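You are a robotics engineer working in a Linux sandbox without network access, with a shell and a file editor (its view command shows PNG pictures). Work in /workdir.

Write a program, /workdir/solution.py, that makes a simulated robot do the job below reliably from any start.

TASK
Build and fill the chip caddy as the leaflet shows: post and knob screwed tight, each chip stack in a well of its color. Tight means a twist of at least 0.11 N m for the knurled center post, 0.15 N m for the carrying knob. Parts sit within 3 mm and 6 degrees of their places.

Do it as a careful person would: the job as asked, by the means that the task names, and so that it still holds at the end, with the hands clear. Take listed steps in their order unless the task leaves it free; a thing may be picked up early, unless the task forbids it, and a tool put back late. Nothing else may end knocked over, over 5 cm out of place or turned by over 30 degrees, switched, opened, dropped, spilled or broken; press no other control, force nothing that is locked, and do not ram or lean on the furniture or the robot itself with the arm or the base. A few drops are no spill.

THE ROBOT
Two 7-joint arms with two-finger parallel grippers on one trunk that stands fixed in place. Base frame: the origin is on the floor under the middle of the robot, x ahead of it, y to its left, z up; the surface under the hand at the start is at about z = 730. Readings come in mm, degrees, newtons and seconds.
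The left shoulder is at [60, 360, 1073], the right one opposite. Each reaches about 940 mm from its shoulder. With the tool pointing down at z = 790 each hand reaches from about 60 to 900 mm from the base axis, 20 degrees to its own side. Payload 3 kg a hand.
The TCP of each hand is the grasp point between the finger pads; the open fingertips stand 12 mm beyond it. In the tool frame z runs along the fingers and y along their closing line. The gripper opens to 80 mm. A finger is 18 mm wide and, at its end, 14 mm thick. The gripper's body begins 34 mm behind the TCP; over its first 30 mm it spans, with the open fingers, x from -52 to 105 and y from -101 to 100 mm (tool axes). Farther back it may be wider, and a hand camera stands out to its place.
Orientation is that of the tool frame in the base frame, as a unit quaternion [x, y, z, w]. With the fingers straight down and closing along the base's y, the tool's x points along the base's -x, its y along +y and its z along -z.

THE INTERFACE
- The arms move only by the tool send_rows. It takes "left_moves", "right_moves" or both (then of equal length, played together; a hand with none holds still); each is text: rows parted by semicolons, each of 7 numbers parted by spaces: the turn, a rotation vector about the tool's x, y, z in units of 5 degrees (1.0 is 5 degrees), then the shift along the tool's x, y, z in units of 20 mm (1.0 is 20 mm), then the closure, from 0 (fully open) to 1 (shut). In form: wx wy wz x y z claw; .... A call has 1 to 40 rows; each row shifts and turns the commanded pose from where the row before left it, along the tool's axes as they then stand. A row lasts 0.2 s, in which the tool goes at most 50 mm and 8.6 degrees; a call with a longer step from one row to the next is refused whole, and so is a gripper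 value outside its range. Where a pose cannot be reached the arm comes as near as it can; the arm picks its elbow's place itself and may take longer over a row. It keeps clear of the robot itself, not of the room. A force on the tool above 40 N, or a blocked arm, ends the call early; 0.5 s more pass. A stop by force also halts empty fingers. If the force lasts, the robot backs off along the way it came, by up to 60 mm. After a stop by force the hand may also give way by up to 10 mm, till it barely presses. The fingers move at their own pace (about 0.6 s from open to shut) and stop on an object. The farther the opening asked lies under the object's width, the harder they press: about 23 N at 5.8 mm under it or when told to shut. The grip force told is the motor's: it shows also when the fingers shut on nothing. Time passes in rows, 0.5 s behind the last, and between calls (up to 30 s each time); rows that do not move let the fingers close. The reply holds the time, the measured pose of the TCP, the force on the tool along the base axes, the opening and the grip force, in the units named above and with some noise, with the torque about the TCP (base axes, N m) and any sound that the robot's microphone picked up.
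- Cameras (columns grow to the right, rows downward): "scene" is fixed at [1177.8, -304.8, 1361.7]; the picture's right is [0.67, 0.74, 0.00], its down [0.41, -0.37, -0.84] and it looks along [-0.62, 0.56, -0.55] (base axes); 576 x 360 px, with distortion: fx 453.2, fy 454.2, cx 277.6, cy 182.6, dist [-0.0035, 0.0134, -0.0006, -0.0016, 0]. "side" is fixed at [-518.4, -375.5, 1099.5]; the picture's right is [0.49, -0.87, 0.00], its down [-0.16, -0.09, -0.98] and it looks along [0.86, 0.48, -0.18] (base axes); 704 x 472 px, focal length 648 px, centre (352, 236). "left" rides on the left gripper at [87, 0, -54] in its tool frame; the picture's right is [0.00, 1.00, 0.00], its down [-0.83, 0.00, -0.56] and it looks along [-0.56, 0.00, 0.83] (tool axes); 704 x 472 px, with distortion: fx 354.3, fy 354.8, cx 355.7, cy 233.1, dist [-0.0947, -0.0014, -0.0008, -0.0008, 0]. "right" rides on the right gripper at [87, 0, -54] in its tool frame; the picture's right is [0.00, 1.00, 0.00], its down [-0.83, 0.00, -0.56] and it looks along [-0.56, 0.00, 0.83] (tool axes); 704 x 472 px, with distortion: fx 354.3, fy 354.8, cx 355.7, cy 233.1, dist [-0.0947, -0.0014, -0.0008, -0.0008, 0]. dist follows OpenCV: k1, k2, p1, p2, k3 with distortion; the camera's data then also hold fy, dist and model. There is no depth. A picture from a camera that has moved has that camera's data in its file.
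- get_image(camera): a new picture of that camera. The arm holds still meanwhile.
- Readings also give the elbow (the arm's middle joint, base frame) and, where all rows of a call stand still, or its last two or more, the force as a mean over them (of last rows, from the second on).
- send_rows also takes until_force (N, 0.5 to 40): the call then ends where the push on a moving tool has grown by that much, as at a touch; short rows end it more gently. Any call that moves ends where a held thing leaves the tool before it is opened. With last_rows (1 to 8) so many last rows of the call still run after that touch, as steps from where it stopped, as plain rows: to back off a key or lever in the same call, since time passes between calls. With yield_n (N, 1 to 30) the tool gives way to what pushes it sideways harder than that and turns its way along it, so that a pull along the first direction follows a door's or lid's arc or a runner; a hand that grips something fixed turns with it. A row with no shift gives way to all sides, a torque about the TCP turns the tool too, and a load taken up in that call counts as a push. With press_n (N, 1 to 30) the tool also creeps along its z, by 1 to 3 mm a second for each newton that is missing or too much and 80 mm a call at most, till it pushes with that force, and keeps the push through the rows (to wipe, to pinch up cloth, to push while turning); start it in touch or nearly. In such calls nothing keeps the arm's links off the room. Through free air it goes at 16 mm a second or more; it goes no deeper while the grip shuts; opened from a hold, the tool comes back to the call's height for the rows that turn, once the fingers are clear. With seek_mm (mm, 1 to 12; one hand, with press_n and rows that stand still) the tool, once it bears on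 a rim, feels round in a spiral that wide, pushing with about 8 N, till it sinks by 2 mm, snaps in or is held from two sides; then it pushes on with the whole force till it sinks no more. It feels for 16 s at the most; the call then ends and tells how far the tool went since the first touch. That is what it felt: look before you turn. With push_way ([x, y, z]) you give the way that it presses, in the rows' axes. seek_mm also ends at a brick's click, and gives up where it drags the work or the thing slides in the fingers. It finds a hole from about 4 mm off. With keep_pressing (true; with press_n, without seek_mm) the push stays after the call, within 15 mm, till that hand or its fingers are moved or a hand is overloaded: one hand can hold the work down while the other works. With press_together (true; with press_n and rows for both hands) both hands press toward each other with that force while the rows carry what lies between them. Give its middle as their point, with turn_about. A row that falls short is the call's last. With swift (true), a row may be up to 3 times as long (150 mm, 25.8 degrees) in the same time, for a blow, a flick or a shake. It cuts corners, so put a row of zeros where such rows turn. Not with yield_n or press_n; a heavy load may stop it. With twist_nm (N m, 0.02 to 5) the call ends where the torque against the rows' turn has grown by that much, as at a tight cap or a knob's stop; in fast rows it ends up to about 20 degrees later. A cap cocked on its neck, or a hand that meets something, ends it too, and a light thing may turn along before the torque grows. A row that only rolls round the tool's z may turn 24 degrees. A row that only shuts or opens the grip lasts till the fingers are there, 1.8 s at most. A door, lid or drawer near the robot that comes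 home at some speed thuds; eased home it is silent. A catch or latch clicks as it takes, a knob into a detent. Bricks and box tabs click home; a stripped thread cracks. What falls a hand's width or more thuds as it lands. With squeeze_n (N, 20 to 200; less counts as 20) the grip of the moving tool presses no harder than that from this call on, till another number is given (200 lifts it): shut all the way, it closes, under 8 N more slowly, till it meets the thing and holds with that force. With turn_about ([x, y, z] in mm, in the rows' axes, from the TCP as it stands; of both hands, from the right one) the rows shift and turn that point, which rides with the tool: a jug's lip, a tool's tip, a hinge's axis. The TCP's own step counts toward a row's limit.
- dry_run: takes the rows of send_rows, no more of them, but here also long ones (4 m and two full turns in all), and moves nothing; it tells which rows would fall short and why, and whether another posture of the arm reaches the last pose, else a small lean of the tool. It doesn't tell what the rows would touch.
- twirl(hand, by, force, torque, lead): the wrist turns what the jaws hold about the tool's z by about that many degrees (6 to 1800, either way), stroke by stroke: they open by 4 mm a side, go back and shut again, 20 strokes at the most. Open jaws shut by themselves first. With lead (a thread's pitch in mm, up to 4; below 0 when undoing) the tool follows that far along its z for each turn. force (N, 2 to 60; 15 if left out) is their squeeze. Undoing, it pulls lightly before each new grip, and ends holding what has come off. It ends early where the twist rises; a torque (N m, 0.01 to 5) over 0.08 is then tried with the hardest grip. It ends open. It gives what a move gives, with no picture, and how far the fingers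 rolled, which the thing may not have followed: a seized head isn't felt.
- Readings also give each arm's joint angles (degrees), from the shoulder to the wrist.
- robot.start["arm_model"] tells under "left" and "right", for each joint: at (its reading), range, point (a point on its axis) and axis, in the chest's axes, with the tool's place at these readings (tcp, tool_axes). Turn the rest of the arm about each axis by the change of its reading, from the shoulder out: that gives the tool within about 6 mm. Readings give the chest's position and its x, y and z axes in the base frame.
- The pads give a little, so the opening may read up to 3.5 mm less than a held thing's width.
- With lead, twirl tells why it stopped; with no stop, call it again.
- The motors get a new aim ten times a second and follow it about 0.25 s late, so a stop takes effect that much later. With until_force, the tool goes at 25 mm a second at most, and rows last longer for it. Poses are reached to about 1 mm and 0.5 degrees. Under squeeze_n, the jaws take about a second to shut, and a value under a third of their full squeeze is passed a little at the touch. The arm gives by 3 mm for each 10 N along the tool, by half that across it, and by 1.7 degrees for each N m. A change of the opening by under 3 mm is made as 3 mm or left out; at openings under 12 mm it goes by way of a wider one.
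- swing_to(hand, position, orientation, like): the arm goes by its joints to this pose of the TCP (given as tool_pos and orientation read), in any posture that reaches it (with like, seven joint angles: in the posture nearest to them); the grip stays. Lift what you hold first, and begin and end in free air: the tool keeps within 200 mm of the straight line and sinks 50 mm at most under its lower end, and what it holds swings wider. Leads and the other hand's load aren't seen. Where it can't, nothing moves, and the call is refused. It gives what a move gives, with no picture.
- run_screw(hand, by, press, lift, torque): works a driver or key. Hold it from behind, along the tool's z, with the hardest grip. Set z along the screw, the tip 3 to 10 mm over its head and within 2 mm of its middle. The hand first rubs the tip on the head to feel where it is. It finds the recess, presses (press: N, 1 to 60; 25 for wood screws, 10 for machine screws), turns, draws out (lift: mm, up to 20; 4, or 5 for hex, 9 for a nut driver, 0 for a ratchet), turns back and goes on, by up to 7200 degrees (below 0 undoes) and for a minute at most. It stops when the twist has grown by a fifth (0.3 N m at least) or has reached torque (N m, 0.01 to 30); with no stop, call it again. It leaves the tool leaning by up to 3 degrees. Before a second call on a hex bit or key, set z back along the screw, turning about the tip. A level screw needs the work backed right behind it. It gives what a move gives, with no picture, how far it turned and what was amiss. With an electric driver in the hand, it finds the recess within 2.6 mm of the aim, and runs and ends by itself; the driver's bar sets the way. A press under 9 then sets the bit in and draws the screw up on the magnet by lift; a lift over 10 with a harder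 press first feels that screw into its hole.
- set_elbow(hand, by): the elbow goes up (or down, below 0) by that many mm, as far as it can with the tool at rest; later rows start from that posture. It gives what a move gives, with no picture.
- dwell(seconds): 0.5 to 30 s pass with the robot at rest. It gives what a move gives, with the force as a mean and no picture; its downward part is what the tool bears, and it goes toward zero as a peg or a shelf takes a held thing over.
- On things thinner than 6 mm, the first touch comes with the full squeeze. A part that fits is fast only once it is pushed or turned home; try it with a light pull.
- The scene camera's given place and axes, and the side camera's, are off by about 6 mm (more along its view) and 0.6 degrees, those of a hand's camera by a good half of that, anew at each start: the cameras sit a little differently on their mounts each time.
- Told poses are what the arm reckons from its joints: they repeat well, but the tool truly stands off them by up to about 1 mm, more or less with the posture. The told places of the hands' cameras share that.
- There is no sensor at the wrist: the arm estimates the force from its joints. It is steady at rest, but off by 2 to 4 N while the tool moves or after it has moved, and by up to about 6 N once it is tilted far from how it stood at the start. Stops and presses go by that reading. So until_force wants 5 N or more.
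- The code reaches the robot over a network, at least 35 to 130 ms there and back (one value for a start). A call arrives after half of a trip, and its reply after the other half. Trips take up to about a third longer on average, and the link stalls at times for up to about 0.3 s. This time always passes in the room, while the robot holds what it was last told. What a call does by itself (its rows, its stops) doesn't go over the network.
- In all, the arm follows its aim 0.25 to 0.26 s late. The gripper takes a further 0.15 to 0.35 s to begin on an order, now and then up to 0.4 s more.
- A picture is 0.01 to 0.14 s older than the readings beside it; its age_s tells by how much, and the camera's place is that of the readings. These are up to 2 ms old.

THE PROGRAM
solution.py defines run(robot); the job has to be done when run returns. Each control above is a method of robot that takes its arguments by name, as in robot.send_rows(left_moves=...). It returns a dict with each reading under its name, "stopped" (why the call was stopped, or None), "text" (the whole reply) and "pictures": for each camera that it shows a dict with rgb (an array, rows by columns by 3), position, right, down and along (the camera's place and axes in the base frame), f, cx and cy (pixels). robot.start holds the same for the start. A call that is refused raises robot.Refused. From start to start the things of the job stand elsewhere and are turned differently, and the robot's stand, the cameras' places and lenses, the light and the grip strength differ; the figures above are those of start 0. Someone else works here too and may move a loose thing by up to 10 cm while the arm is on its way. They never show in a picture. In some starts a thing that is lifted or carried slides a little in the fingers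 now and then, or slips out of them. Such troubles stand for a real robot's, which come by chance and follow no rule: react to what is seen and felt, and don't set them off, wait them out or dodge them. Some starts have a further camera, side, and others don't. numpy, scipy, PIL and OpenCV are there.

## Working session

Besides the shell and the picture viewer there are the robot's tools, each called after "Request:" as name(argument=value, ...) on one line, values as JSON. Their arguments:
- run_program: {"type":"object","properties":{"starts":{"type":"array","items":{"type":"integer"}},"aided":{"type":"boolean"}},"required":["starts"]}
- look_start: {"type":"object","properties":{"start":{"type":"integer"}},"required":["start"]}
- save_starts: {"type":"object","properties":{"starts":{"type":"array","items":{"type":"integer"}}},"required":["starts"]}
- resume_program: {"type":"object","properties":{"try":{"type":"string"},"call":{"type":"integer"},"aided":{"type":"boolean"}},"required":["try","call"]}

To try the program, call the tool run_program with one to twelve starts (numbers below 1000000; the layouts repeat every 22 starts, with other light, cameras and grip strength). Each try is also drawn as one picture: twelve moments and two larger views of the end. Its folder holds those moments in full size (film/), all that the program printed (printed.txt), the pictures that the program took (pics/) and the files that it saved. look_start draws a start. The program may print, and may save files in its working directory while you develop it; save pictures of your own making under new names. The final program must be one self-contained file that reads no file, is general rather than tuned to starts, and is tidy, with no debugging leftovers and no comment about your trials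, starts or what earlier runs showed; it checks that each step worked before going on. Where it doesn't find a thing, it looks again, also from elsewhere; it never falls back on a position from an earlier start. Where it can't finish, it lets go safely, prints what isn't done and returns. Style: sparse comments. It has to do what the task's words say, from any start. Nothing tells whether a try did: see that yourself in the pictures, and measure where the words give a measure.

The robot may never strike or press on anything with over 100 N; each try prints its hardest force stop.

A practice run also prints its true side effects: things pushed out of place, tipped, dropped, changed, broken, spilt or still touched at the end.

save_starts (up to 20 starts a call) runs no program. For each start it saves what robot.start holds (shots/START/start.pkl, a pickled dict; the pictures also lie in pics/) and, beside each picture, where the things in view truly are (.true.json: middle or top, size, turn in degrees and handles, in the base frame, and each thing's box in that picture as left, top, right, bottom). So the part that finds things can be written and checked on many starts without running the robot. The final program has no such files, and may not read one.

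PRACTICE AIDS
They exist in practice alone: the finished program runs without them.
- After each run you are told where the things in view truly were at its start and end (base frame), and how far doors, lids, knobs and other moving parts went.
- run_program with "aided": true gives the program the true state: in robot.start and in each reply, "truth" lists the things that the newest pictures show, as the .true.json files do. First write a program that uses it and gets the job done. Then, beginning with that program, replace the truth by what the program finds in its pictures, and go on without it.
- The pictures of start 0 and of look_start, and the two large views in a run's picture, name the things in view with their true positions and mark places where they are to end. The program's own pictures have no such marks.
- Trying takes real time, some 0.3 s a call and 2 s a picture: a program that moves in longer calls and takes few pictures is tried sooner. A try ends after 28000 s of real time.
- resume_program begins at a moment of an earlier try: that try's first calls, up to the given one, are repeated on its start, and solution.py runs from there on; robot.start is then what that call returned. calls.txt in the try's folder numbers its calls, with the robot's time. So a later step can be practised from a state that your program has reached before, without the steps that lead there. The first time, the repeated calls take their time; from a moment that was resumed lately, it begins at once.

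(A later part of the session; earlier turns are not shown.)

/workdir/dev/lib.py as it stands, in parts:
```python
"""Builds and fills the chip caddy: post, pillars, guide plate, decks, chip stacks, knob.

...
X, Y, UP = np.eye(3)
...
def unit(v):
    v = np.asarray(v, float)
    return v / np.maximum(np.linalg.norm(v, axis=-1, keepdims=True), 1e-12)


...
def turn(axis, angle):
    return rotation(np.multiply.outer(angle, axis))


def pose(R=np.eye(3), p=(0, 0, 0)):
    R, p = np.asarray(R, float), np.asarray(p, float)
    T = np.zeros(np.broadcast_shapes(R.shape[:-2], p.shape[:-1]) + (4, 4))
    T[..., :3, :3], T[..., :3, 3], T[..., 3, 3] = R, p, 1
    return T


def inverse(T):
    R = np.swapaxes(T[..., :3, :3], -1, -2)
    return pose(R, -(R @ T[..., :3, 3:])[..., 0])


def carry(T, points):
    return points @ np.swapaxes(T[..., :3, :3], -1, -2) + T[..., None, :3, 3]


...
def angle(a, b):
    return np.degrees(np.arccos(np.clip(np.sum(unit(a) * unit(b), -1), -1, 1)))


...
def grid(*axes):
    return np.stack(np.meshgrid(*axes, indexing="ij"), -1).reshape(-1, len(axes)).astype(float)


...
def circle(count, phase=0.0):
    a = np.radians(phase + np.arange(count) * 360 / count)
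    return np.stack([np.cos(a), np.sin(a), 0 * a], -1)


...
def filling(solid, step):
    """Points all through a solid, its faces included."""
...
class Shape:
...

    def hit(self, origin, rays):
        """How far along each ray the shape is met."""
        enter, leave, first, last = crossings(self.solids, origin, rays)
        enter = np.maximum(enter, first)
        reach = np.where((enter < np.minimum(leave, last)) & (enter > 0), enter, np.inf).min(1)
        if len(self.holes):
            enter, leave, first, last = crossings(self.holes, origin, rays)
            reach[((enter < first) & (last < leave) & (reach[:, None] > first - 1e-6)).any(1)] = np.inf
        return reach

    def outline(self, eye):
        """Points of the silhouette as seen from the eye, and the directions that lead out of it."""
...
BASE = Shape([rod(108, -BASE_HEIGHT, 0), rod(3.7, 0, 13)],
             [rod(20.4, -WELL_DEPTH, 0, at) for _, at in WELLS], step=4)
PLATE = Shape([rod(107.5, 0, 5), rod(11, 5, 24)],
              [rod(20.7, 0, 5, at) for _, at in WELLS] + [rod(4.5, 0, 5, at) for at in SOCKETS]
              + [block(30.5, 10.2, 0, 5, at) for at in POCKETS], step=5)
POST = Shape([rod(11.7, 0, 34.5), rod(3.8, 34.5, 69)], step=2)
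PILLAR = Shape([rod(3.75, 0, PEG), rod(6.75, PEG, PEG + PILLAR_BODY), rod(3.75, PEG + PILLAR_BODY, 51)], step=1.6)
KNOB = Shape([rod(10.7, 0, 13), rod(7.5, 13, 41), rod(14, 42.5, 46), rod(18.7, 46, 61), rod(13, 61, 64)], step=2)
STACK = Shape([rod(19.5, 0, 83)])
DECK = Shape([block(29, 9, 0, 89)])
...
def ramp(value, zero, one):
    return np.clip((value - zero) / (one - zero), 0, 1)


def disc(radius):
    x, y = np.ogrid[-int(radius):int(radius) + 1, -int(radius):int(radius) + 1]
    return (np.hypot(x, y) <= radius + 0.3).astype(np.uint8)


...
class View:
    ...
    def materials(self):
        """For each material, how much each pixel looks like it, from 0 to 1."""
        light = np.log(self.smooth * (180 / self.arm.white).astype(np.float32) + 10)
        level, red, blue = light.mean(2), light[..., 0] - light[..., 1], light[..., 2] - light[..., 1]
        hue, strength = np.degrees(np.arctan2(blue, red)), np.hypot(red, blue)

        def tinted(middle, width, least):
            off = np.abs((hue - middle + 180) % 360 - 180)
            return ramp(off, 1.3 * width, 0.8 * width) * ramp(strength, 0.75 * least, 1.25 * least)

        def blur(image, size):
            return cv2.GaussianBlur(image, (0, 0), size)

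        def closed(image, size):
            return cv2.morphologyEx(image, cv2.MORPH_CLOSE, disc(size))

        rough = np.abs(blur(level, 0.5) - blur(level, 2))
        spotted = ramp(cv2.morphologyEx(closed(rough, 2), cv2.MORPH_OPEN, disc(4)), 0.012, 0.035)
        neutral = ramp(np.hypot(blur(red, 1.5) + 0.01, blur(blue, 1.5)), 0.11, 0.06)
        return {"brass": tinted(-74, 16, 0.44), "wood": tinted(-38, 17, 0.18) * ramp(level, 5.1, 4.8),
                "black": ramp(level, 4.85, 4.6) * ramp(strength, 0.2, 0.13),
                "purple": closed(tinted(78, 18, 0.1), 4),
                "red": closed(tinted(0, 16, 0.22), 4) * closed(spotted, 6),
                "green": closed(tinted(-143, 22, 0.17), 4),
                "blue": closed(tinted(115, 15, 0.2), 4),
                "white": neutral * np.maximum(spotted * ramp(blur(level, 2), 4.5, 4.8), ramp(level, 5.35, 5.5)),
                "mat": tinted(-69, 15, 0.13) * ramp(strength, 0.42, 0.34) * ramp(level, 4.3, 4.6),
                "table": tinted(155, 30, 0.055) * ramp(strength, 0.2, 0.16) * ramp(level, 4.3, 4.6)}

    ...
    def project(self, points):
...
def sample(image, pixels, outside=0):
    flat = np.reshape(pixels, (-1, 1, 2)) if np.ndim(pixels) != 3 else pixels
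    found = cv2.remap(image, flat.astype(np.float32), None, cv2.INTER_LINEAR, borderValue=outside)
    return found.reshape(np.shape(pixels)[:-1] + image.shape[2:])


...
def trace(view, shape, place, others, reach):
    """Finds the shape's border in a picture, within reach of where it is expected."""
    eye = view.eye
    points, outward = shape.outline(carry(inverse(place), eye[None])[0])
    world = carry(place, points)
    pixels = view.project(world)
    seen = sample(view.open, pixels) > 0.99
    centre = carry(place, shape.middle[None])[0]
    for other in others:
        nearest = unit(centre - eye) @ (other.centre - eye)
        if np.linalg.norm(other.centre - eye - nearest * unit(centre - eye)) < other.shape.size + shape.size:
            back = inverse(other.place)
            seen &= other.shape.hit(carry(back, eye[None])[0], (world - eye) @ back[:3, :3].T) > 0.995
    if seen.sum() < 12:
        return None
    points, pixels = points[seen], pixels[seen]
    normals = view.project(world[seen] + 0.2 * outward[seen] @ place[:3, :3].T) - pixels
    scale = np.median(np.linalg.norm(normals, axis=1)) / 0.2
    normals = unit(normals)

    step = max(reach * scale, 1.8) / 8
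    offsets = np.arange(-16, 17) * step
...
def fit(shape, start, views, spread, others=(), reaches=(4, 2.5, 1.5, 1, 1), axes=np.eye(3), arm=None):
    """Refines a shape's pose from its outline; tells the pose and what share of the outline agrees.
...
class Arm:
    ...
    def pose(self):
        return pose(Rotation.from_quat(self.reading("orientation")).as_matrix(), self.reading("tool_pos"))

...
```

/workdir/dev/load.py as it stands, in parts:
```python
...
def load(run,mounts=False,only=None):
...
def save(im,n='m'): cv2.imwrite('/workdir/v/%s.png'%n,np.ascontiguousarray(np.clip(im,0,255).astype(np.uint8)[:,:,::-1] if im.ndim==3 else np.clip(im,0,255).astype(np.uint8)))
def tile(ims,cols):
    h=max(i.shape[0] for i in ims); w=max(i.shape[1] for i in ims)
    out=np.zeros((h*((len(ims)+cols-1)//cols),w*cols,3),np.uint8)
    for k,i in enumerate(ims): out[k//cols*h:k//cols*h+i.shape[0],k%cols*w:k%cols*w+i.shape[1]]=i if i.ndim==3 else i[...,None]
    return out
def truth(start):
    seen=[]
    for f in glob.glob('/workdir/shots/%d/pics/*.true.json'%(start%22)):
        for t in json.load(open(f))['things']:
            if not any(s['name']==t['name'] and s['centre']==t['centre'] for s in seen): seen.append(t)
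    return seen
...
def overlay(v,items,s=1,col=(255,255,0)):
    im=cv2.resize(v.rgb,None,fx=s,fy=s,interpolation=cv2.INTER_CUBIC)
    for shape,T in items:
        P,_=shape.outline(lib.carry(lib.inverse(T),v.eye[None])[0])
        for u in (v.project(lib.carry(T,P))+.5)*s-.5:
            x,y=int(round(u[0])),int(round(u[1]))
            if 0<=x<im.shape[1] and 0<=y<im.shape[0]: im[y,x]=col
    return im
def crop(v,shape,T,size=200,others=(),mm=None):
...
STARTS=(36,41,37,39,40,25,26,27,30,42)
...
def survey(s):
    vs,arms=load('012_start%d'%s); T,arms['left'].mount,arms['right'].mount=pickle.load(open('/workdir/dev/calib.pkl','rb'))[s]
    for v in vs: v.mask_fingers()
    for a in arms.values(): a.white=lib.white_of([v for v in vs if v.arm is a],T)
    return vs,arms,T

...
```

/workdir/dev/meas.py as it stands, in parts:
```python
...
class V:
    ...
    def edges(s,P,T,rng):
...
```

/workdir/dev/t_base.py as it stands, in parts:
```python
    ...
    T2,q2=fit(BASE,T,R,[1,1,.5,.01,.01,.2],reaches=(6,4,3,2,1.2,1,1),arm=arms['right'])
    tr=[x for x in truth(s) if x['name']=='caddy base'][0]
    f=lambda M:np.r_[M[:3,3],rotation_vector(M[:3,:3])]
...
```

View /workdir/v/m.png

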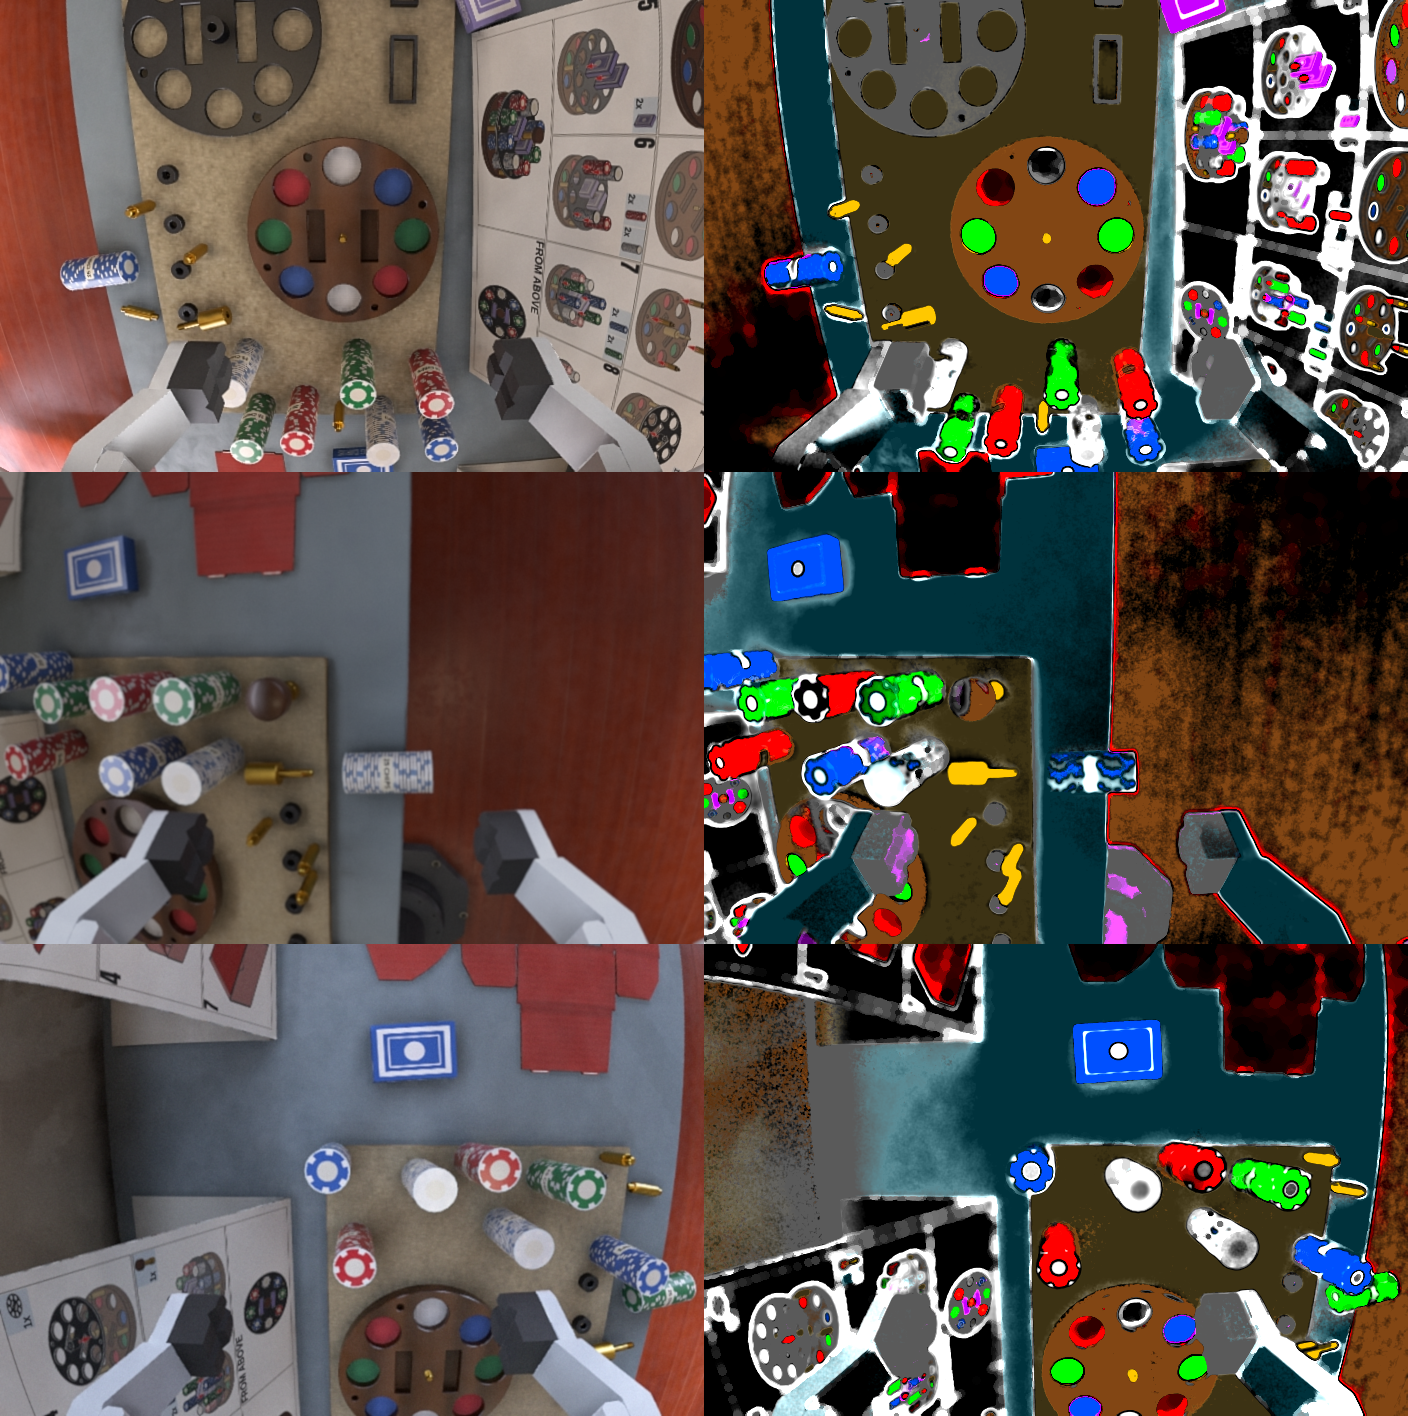

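```bash
cd /workdir; python3 - <<'E'
p='/workdir/src/20_view.py'; s=open(p).read()
a=s.index("        rough = np.abs"); b=s.index("                \"mat\"")
s=s[:a]+'''        def opened(image, size):
            return cv2.morphologyEx(image, cv2.MORPH_OPEN, disc(size))

        spotted = ramp(opened(closed(np.abs(blur(level, 0.5) - blur(level, 2)), 3), 5), 0.012, 0.03)
        neutral = ramp(np.hypot(blur(red, 1) + 0.03, blur(blue, 1) - 0.03), 0.17, 0.12)
        return {"brass": tinted(-74, 16, 0.44), "wood": tinted(-38, 17, 0.18) * ramp(level, 5.1, 4.8),
                "black": ramp(level, 4.85, 4.6) * ramp(strength, 0.2, 0.13),
                "purple": closed(opened(tinted(78, 18, 0.1), 1) * ramp(level, 4.3, 4.6), 5),
                "red": closed(tinted(0, 16, 0.18), 5) * closed(spotted, 12),
                "green": closed(tinted(-143, 22, 0.15), 5),
                "blue": closed(tinted(115, 15, 0.22), 5),
                "white": opened(closed(neutral * np.maximum(spotted * ramp(blur(level, 2), 4.5, 4.8),
                                                            ramp(level, 5.4, 5.55)), 2), 5),
'''+s[b:]
open(p,'w').write(s)
p='/workdir/src/10_shapes.py'; s=open(p).read()
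s=s.replace('''    def hit(self''','''    def distance(self, points):
        """How far each point lies outside each solid; below zero within it."""
        x, y, low, high, half_x, half_y = self.solids.T
        x, y, z = np.abs(points[..., :1] - x), np.abs(points[..., 1:2] - y), points[..., 2:]
        aside = np.where(half_y > 0, np.maximum(x - half_x, y - half_y), np.hypot(x, y) - half_x)
        return np.maximum(aside, np.maximum(low - z, z - high))

    def hit(self''')
s+='''

class Part:
    """A part of the caddy, where it was last seen."""

    def __init__(self, name, place):
        self.name, self.place = name, place
        self.shape, self.materials = KINDS[name][:2]
        self.seated = False

    @property
    def centre(self):
        return carry(self.place, self.shape.middle[None])[0]

    def distance(self, points):
        return self.shape.distance(carry(inverse(self.place), points)).min(-1)


# Shape, the material of each of its solids, and how many there are.
KINDS = {"base": (BASE, ["wood", "brass"], 1), "plate": (PLATE, ["black"] * 2, 1),
         **{f"{colour} stack": (STACK, [colour], 2) for colour in ("red", "green", "blue", "white")},
         "deck": (DECK, ["purple"], 2), "knob": (KNOB, ["brass"] * 2 + ["wood"] * 3, 1),
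         "post": (POST, ["brass"] * 2, 1), "pillar": (PILLAR, ["brass"] * 3, 4)}
'''
open(p,'w').write(s)
p='/workdir/src/50_find.py'; s=open(p).read()
s+='''

def spot_plate(views, z):
    """A rough pose of the guide plate, from its black face and the holes in it."""
    xs, ys = np.arange(200, 1050, 3.0), np.arange(-400, 600, 3.0)
    points = grid(xs, ys, [z + 4]).reshape(len(xs), len(ys), 3)
    black = share_of(views, points, ["black"])[..., 0]
    near = grid(np.arange(-120, 121, 3), np.arange(-120, 121, 3), [2])
    best = (-np.inf, None)
    for R in turn(UP, np.arange(-90, 90, 3.0)):
        solid = np.isfinite(PLATE.hit(np.array([0, 0, 1e5]), near @ R - (0, 0, 1e5)))
        rest = ~solid & (np.hypot(*near[:, :2].T) < 120)
        merit = cv2.filter2D(black, -1, (solid / solid.sum() - rest / rest.sum()).reshape(81, 81))
        i, j = np.unravel_index(merit.argmax(), merit.shape)
        if merit[i, j] > best[0]:
            best = merit[i, j], pose(R, (xs[i], ys[j], z))
    return best[1]


def share_of(views, points, materials):
    """In what share of the views each point looks like each material."""
    total = np.zeros(points.shape[:-1] + (len(materials),), np.float32)
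    count = np.full(points.shape[:-1], 0.4, np.float32)
    for view in views:
        pixels = view.project(points).astype(np.float32)
        count += sample(view.open, pixels)
        for k, material in enumerate(materials):
            total[..., k] += sample(view.materials[material] * view.open, pixels)
    return total / count[..., None]


class Finder:
    """Looks for small parts in a box of space, by the materials that the views agree on."""

    CELL = 3.5

    def __init__(self, views, low, high, ground):
        self.views, self.ground = views, ground
        axes = [np.arange(a, b, self.CELL) for a, b in zip((*low[:2], ground - 4), (*high[:2], ground + 118))]
        self.points = grid(*axes).reshape(*map(len, axes), 3).astype(np.float32)
        self.names = ["red", "green", "blue", "white", "purple", "brass", "wood"]
        self.votes = share_of(views, self.points.reshape(len(axes[0]), -1, 3), self.names)
        self.votes = self.votes.reshape(*self.points.shape[:3], -1) ** 2
        self.random = np.random.default_rng(0)

    def cells(self, points):
        index = np.rint((points - self.points[0, 0, 0]) / self.CELL).astype(int)
        return tuple(np.moveaxis(np.clip(index, 0, np.array(self.points.shape[:3]) - 1), -1, 0))

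    def clear(self, part):
        box = tuple(slice(a, b + 1) for a, b in self.cells(part.centre + np.outer((-1, 1), [part.shape.size + 8] * 3)))
        points = self.points[box]
        self.votes[box][part.distance(points.reshape(-1, 3)).reshape(points.shape[:3]) < 2.5] = 0

    def seeds(self, name, count):
        shape, materials, _ = KINDS[name]
        field = gaussian_filter(self.votes[..., self.names.index(materials[0])], shape.solids[0, 4] / 2 / self.CELL)
        field = field[:, :, self.points[0, 0, :, 2] < self.ground + 15 + shape.high / 2].max(2)
        for _ in range(count):
            i, j = np.unravel_index(field.argmax(), field.shape)
            if field[i, j] < 0.08:
                return
            yield self.points[i, j, 0]
            cv2.circle(field, (int(j), int(i)), int((shape.radius + 10) / self.CELL), 0, -1)

    def guess(self, name, seed):
        """The resting pose near the seed that best fills the votes and leaves few around it."""
        shape, materials, _ = KINDS[name]
        random = self.random
        probes = shape.middle + random.uniform(-1, 1, (6000, 3)) * (shape.radius + 8, shape.radius + 8, shape.high / 2 + 8)
        gaps = shape.distance(probes)
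        inner, outer = np.flatnonzero(gaps.min(1) < -1.5)[:70], np.flatnonzero(np.abs(gaps.min(1) - 6) < 2)[:70]
        chosen = np.r_[inner, outer]
        layers = np.array([self.names.index(m) for m in materials])[gaps[chosen].argmin(1)]
        probes = probes[chosen] - shape.middle
        weights = np.r_[np.full(len(inner), 1 / len(inner)), np.full(len(outer), -0.8 / len(outer))]
        corners = shape.edges[::4, :3] - shape.middle

        # heading, tilt, x, y, and how far above the table the part's lowest point is
        count = 900
        trials = np.c_[random.uniform(0, 360, count), random.choice([0, 0, 20, 45, 70, 90, 90, 90, 100], count),
                       seed[:2] + random.normal(0, shape.size / 3.5, (count, 2)), random.choice([0, 9, 9, 14], count)]
        for scatter in (1, 0.7, 0.5, 0.35, 0.25, 0):
            R = turn(UP, trials[:, 0]) @ turn(X, trials[:, 1])
            centres = np.c_[trials[:, 2:4], self.ground + np.clip(trials[:, 4], 0, 30) - (R[:, 2] @ corners.T).min(1)]
            merit = self.votes[(*self.cells(carry(pose(R, centres), probes)), layers)] @ weights
            order = np.argsort(-merit)[:30]
            trials = np.repeat(trials[order], 12, 0)
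            trials += scatter * random.normal(0, (14, 10, 5, 5, 3), trials.shape) * (random.random(trials.shape) < 0.6)
        best = order[0]
        return merit[best], pose(R[best], centres[best] - R[best] @ shape.middle)

    def find(self, name, count, known):
        """The best few parts of this name that are not among the known ones."""
        guesses = sorted((self.guess(name, seed) for seed in self.seeds(name, 3 * count + 8)), key=lambda g: -g[0])
        tried, fitted = [], []
        for merit, place in guesses:
            part = Part(name, place)
            if merit < 0.1 or len(tried) > count + 3 or any(np.linalg.norm(part.centre - c) < 6 for c in tried):
                continue
            tried.append(part.centre)
            refine(part, self.views, known, 4)
            fitted.append((part.quality * colouring(part, self.views, known), part))
            if DEBUG: DEBUG.append((name, merit, part.quality, fitted[-1][0], place, part))
        found = []
        for merit, part in sorted(fitted, key=lambda f: -f[0]):
            if merit > 0.2 and len(found) < count and not any(overlap(part, other) for other in known + found):
                found.append(part)
                self.clear(part)
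        return found


DEBUG = None


def overlap(part, other):
    return np.mean(other.distance(carry(part.place, part.shape.points(5))) < -1) > 0.15


def unhidden(view, points, others, around):
    """Which points near a part the view shows, with the other parts in the way."""
    eye, seen = view.eye, sample(view.open, view.project(points)) > 0.99
    sight = unit(points.mean(0) - eye)
    for other in others:
        if np.linalg.norm(np.cross(other.centre - eye, sight)) < other.shape.size + around:
            back = inverse(other.place)
            seen &= other.shape.hit(carry(back, eye[None])[0], (points - eye) @ back[:3, :3].T) > 0.995
    return seen


def colouring(part, views, others):
    """What share of the part's place shows the part's materials."""
    shown = []
    for solid, material in zip(part.shape.solids, part.materials):
        points = carry(part.place, filling(solid - np.r_[0, 0, -1, 1, 1.5, 1.5 * (solid[5] > 0)], 2 * part.shape.step))
        for view in views:
            seen = unhidden(view, points, others, part.shape.size)
            shown.append(sample(view.materials[material], view.project(points))[seen])
    return np.concatenate(shown).sum() / (sum(map(len, shown)) + 20)


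def refine(part, views, others, doubt):
    """Fits a resting part anew to the nearest views that show it."""
    others = [other for other in others if other is not part]
    points = carry(part.place, part.shape.edges[::5, :3])
    worth = [unhidden(view, points, others, part.shape.size).mean() / np.linalg.norm(view.eye - part.centre) for view in views]
    views = [views[k] for k in np.argsort(worth)[::-1][:10] if worth[k] > 0]
    swing = doubt * 60 / part.shape.size
    reaches = [r for r in (9, 6, 4, 4, 2.5, 2.5) if r <= 1.5 * doubt] + [1.5, 1, 1]
    part.place, part.quality = fit(part.shape, part.place, views, [doubt] * 3 + [swing] * 3, others, reaches)
'''
open(p,'w').write(s)
p='/workdir/src/25_fit.py'; s=open(p).read()
a=s.index("    seen = sample(view.open, pixels)"); b=s.index("    if seen.sum() < 12")
s=s[:a]+"    seen = unhidden(view, world, others, shape.size)\n"+s[b:]
s=s.replace('''    eye = view.eye
    points, outward = shape.outline(carry(inverse(place), eye[None])[0])''','''    points, outward = shape.outline(carry(inverse(place), view.eye[None])[0])''')
open(p,'w').write(s)
E
python3 dev/build.py
cat > dev/t_find.py <<'E'
from load import *
from lib import *
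import time
NM={'brass pillar':'pillar','purple card deck':'deck','guide plate':'plate','caddy base':'base'}
res={}
for s in [int(a) for a in sys.argv[1:] if a!='-v'] or STARTS:
    vs,arms,T=survey(s); t=time.time(); lib.DEBUG=[0]
    base=Part('base',T); plate=Part('plate',spot_plate(vs,T[2,3]-20)); refine(plate,vs,[base],3); known=[base,plate]
    t0=time.time()-t; F=Finder(vs,(200,-260),(1040,520),T[2,3]-29); t1=time.time()-t
    for p in known: F.clear(p)
    for name,(sh,m,n) in list(KINDS.items())[2:]: known+=F.find(name,n,known)
    for p in known[2:]: refine(p,vs,known,1.5)
    tr=truth(s); line=''
    for p in known[1:]:
        c=[np.array(x['centre'])-p.centre for x in tr if NM.get(x['name'],x['name'].replace(' chip',''))==p.name]
        e=min(np.linalg.norm(x) for x in c) if c else -1
        line+=' %s:%.1f/%.2f/%.0f'%(p.name[:3],e,p.quality,angle(p.place[:3,2],UP))
    print(s,len(known),'t %.1f %.1f %.1f'%(t0,t1,time.time()-t),line)
    rej=[d for d in lib.DEBUG[1:] if d[5] not in known and not any(overlap(d[5],k) for k in known)]; acc=[d for d in lib.DEBUG[1:] if d[5] in known]
    print('   min accepted',[(d[0],round(float(d[1]),2),round(d[2],2),round(float(d[3]),2)) for d in sorted(acc,key=lambda d:d[3])[:2]],'max rejected',[(d[0],round(float(d[1]),2),round(d[2],2),round(float(d[3]),2),d[5].centre.round()) for d in sorted(rej,key=lambda d:-d[3])[:2]])
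    if '-v' in sys.argv:
        for d in lib.DEBUG[1:]: print(d[0],'%.2f %.2f %.2f'%d[1:4],d[5].centre,d[5] in known)
    res[s]=[(p.name,p.place) for p in known]
    save(tile([overlay(v,[(p.shape,p.place) for p in known],col=(0,255,255)) for v in (vs[4],vs[9],vs[11],vs[-2])],2),'f%d'%s)
    pickle.dump(res[s],open('/workdir/dev/found%d.pkl'%s,'wb'))
E
python3 dev/t_find.py
```

```text
36 18 t 3.4 7.0 18.8  pla:1.1/0.76/0 red:2.0/0.69/1 red:2.2/0.67/0 gre:2.2/0.60/0 gre:1.4/0.62/0 blu:1.8/0.67/45 blu:1.5/0.69/0 whi:1.8/0.73/71 whi:1.9/0.70/0 dec:7.1/0.69/0 dec:1.0/0.84/0 kno:-1.0/0.76/91 pos:-1.0/0.76/90 pil:1.1/0.87/0 pil:1.1/0.83/0 pil:1.1/0.83/1 pil:0.8/0.81/1
   min accepted [('red stack', 0.48, 0.59, 0.41), ('blue stack', 0.44, 0.7, 0.41)] max rejected [('white stack', 0.31, 0.3, 0.14, array([983., 392., 775.])), ('blue stack', 0.29, 0.22, 0.12, array([967., 197., 772.]))]
41 18 t 2.9 6.5 19.2  pla:0.4/0.79/0 red:1.4/0.74/0 red:1.5/0.69/0 gre:1.8/0.65/0 gre:1.7/0.63/0 blu:1.1/0.76/90 blu:1.8/0.65/0 whi:1.8/0.75/0 whi:1.2/0.74/1 dec:0.9/0.80/0 dec:0.5/0.76/86 kno:-1.0/0.71/81 pos:-1.0/0.76/89 pil:0.7/0.86/0 pil:0.4/0.84/1 pil:0.6/0.84/0 pil:0.8/0.76/90
   min accepted [('blue stack', 0.44, 0.6, 0.36), ('green stack', 0.55, 0.64, 0.44)] max rejected [('blue stack', 0.4, 0.3, 0.25, array([951., 229., 738.])), ('blue stack', 0.43, 0.27, 0.2, array([966., 204., 739.]))]
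37 18 t 2.9 7.0 19.9  pla:0.5/0.80/0 red:1.1/0.67/0 red:1.7/0.68/0 gre:0.8/0.75/90 gre:1.4/0.60/0 blu:1.1/0.63/91 blu:1.1/0.72/0 whi:1.4/0.69/0 whi:0.9/0.70/0 dec:7.8/0.70/0 dec:0.5/0.76/89 kno:-1.0/0.77/69 pos:-1.0/0.69/89 pil:0.3/0.86/1 pil:1.1/0.86/1 pil:1.0/0.80/0 pil:0.8/0.75/89
   min accepted [('blue stack', 0.5, 0.7, 0.45), ('red stack', 0.49, 0.66, 0.46)] max rejected [('deck', 0.54, 0.35, 0.32, array([267., 366., 776.])), ('red stack', 0.44, 0.3, 0.24, array([1035.,  402.,  800.]))]
39 18 t 2.6 6.4 19.4  pla:0.9/0.79/0 red:0.8/0.71/0 red:0.6/0.73/0 gre:0.7/0.69/0 gre:0.8/0.66/0 blu:0.4/0.75/0 blu:1.6/0.71/90 whi:0.4/0.78/0 whi:0.8/0.70/0 dec:0.6/0.76/0 dec:1.0/0.86/95 kno:-1.0/0.75/70 pos:-1.0/0.74/90 pil:0.8/0.87/0 pil:1.1/0.83/1 pil:0.6/0.82/0 pil:0.8/0.72/90
   min accepted [('knob', 0.55, 0.61, 0.45), ('red stack', 0.54, 0.65, 0.45)] max rejected [('blue stack', 0.39, 0.42, 0.32, array([946., 277., 760.])), ('red stack', 0.22, 0.42, 0.25, array([1045.,  450.,  769.]))]
40 18 t 2.8 6.2 18.2  pla:0.2/0.76/0 red:1.2/0.65/0 red:1.5/0.68/0 gre:1.0/0.72/90 gre:1.7/0.61/1 blu:1.8/0.60/0 blu:1.8/0.61/0 whi:1.1/0.66/0 whi:1.3/0.59/0 dec:0.7/0.71/0 dec:1.1/0.75/17 kno:-1.0/0.66/93 pos:-1.0/0.73/92 pil:0.7/0.83/0 pil:0.8/0.82/1 pil:1.5/0.71/91 pil:0.8/0.74/92
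   min accepted [('white stack', 0.51, 0.59, 0.41), ('blue stack', 0.51, 0.58, 0.42)] max rejected [('red stack', 0.37, 0.25, 0.19, array([1043.,  349.,  779.])), ('blue stack', 0.32, 0.29, 0.19, array([973., 155., 742.]))]
25 18 t 2.7 6.3 19.1  pla:1.0/0.74/0 red:1.4/0.70/0 red:1.1/0.65/0 gre:1.5/0.61/0 gre:1.3/0.59/0 blu:0.9/0.66/0 blu:1.3/0.59/0 whi:0.3/0.79/90 whi:1.0/0.66/0 dec:0.7/0.70/0 dec:0.7/0.74/0 kno:-1.0/0.69/69 pos:-1.0/0.73/90 pil:0.6/0.76/1 pil:0.9/0.73/1 pil:0.9/0.71/0 pil:1.0/0.73/90
   min accepted [('blue stack', 0.49, 0.57, 0.38), ('red stack', 0.47, 0.61, 0.42)] max rejected [('pillar', 0.42, 0.39, 0.3, array([864.,   1., 757.])), ('post', 0.57, 0.43, 0.24, array([518.,   1., 773.]))]
26 18 t 2.9 6.6 20.4  pla:0.9/0.78/0 red:1.8/0.72/90 red:1.2/0.68/0 gre:1.4/0.63/0 gre:0.6/0.60/0 blu:1.0/0.68/0 blu:1.2/0.61/0 whi:1.1/0.71/0 whi:1.0/0.70/0 dec:7.1/0.71/0 dec:1.1/0.70/0 kno:-1.0/0.73/70 pos:-1.0/0.75/90 pil:0.7/0.85/0 pil:1.9/0.86/0 pil:2.2/0.83/1 pil:1.6/0.66/99
   min accepted [('blue stack', 0.51, 0.61, 0.44), ('green stack', 0.57, 0.58, 0.44)] max rejected [('blue stack', 0.42, 0.39, 0.33, array([950., 230., 740.])), ('pillar', 0.46, 0.37, 0.29, array([678., -84., 754.]))]
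27 18 t 2.7 6.2 19.4  pla:0.5/0.78/0 red:1.8/0.66/1 red:1.4/0.72/0 gre:2.0/0.63/0 gre:1.2/0.65/0 blu:1.7/0.67/0 blu:1.6/0.65/0 whi:1.4/0.70/0 whi:1.0/0.62/0 dec:0.7/0.77/0 dec:1.0/0.73/0 kno:-1.0/0.62/92 pos:-1.0/0.75/90 pil:0.8/0.87/1 pil:1.3/0.87/0 pil:1.0/0.82/0 pil:1.1/0.70/90
   min accepted [('knob', 0.33, 0.64, 0.37), ('blue stack', 0.48, 0.59, 0.38)] max rejected [('blue stack', 0.45, 0.35, 0.29, array([950., 331., 740.])), ('blue stack', 0.35, 0.22, 0.17, array([955., 331., 740.]))]
30 18 t 2.6 6.2 18.3  pla:1.7/0.72/0 red:3.4/0.56/1 red:1.9/0.59/0 gre:2.6/0.57/0 gre:2.2/0.55/0 blu:2.0/0.59/0 blu:138.6/0.30/97 whi:1.4/0.61/0 whi:1.9/0.57/0 dec:2.0/0.78/0 dec:1.8/0.70/0 kno:-1.0/0.68/92 pos:-1.0/0.58/91 pil:1.0/0.78/1 pil:1.2/0.80/0 pil:0.7/0.77/0 pil:2.1/0.73/91
   min accepted [('blue stack', 0.45, 0.32, 0.27), ('green stack', 0.48, 0.55, 0.35)] max rejected [('blue stack', 0.41, 0.32, 0.18, array([836., 346., 782.])), ('red stack', 0.33, 0.25, 0.14, array([1022.,  454.,  778.]))]
42 18 t 2.5 5.7 17.9  pla:0.7/0.79/0 red:1.7/0.71/0 red:2.1/0.60/0 gre:2.0/0.63/1 gre:2.6/0.51/1 blu:1.7/0.61/0 blu:1.8/0.63/0 whi:1.7/0.77/89 whi:2.3/0.67/0 dec:9.0/0.74/0 dec:1.3/0.67/0 kno:-1.0/0.73/1 pos:-1.0/0.63/90 pil:0.9/0.77/1 pil:0.4/0.81/1 pil:0.6/0.74/0 pil:0.2/0.75/1
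   min accepted [('green stack', 0.47, 0.51, 0.32), ('red stack', 0.4, 0.57, 0.35)] max rejected [('blue stack', 0.4, 0.36, 0.33, array([950., 330., 736.])), ('blue stack', 0.41, 0.28, 0.2, array([974., 303., 742.]))]
```

```bash
cd /workdir; cat > dev/t_one.py <<'E'
from load import *
from lib import *
def show(s,name,near,n=6):
    vs,arms,T=survey(s); parts=[Part(*p) for p in pickle.load(open('/workdir/dev/found%d.pkl'%s,'rb'))]
    p=min([p for p in parts if p.name==name],key=lambda p:np.linalg.norm(p.centre[:2]-near)); print(s,name,p.centre,[t['centre'] for t in truth(s) if np.linalg.norm(np.array(t['centre'][:2])-near)<30])
    if np.linalg.norm(p.centre[:2]-near)>30: p.place=pose(p=(*near,739.5))
    V=sorted([v for v in vs if sample(v.open,v.project(p.centre[None]))[0]>.99],key=lambda v:np.linalg.norm(v.eye-p.centre))[:n]
    return [crop(v,p.shape,p.place,240) for v in V]+[np.zeros((240,240,3),np.uint8)]*(n-len(V))
if __name__=='__main__':
    save(tile(show(36,'deck',(313,270),7)+show(42,'deck',(313,370),7)+show(30,'blue stack',(831,342),7)+show(30,'red stack',(758,343),7),7))
E
python3 dev/t_one.py
```

```text
36 deck [313.09 268.95 790.05] [[313.0, 270.0, 783.0]]
42 deck [313.63 369.34 791.92] [[313.0, 370.0, 783.0]]
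30 blue stack [948.   280.72 737.96] [[831.0, 342.0, 780.0]]
30 red stack [755.65 343.31 782.49] [[758.0, 343.0, 780.0]]
```

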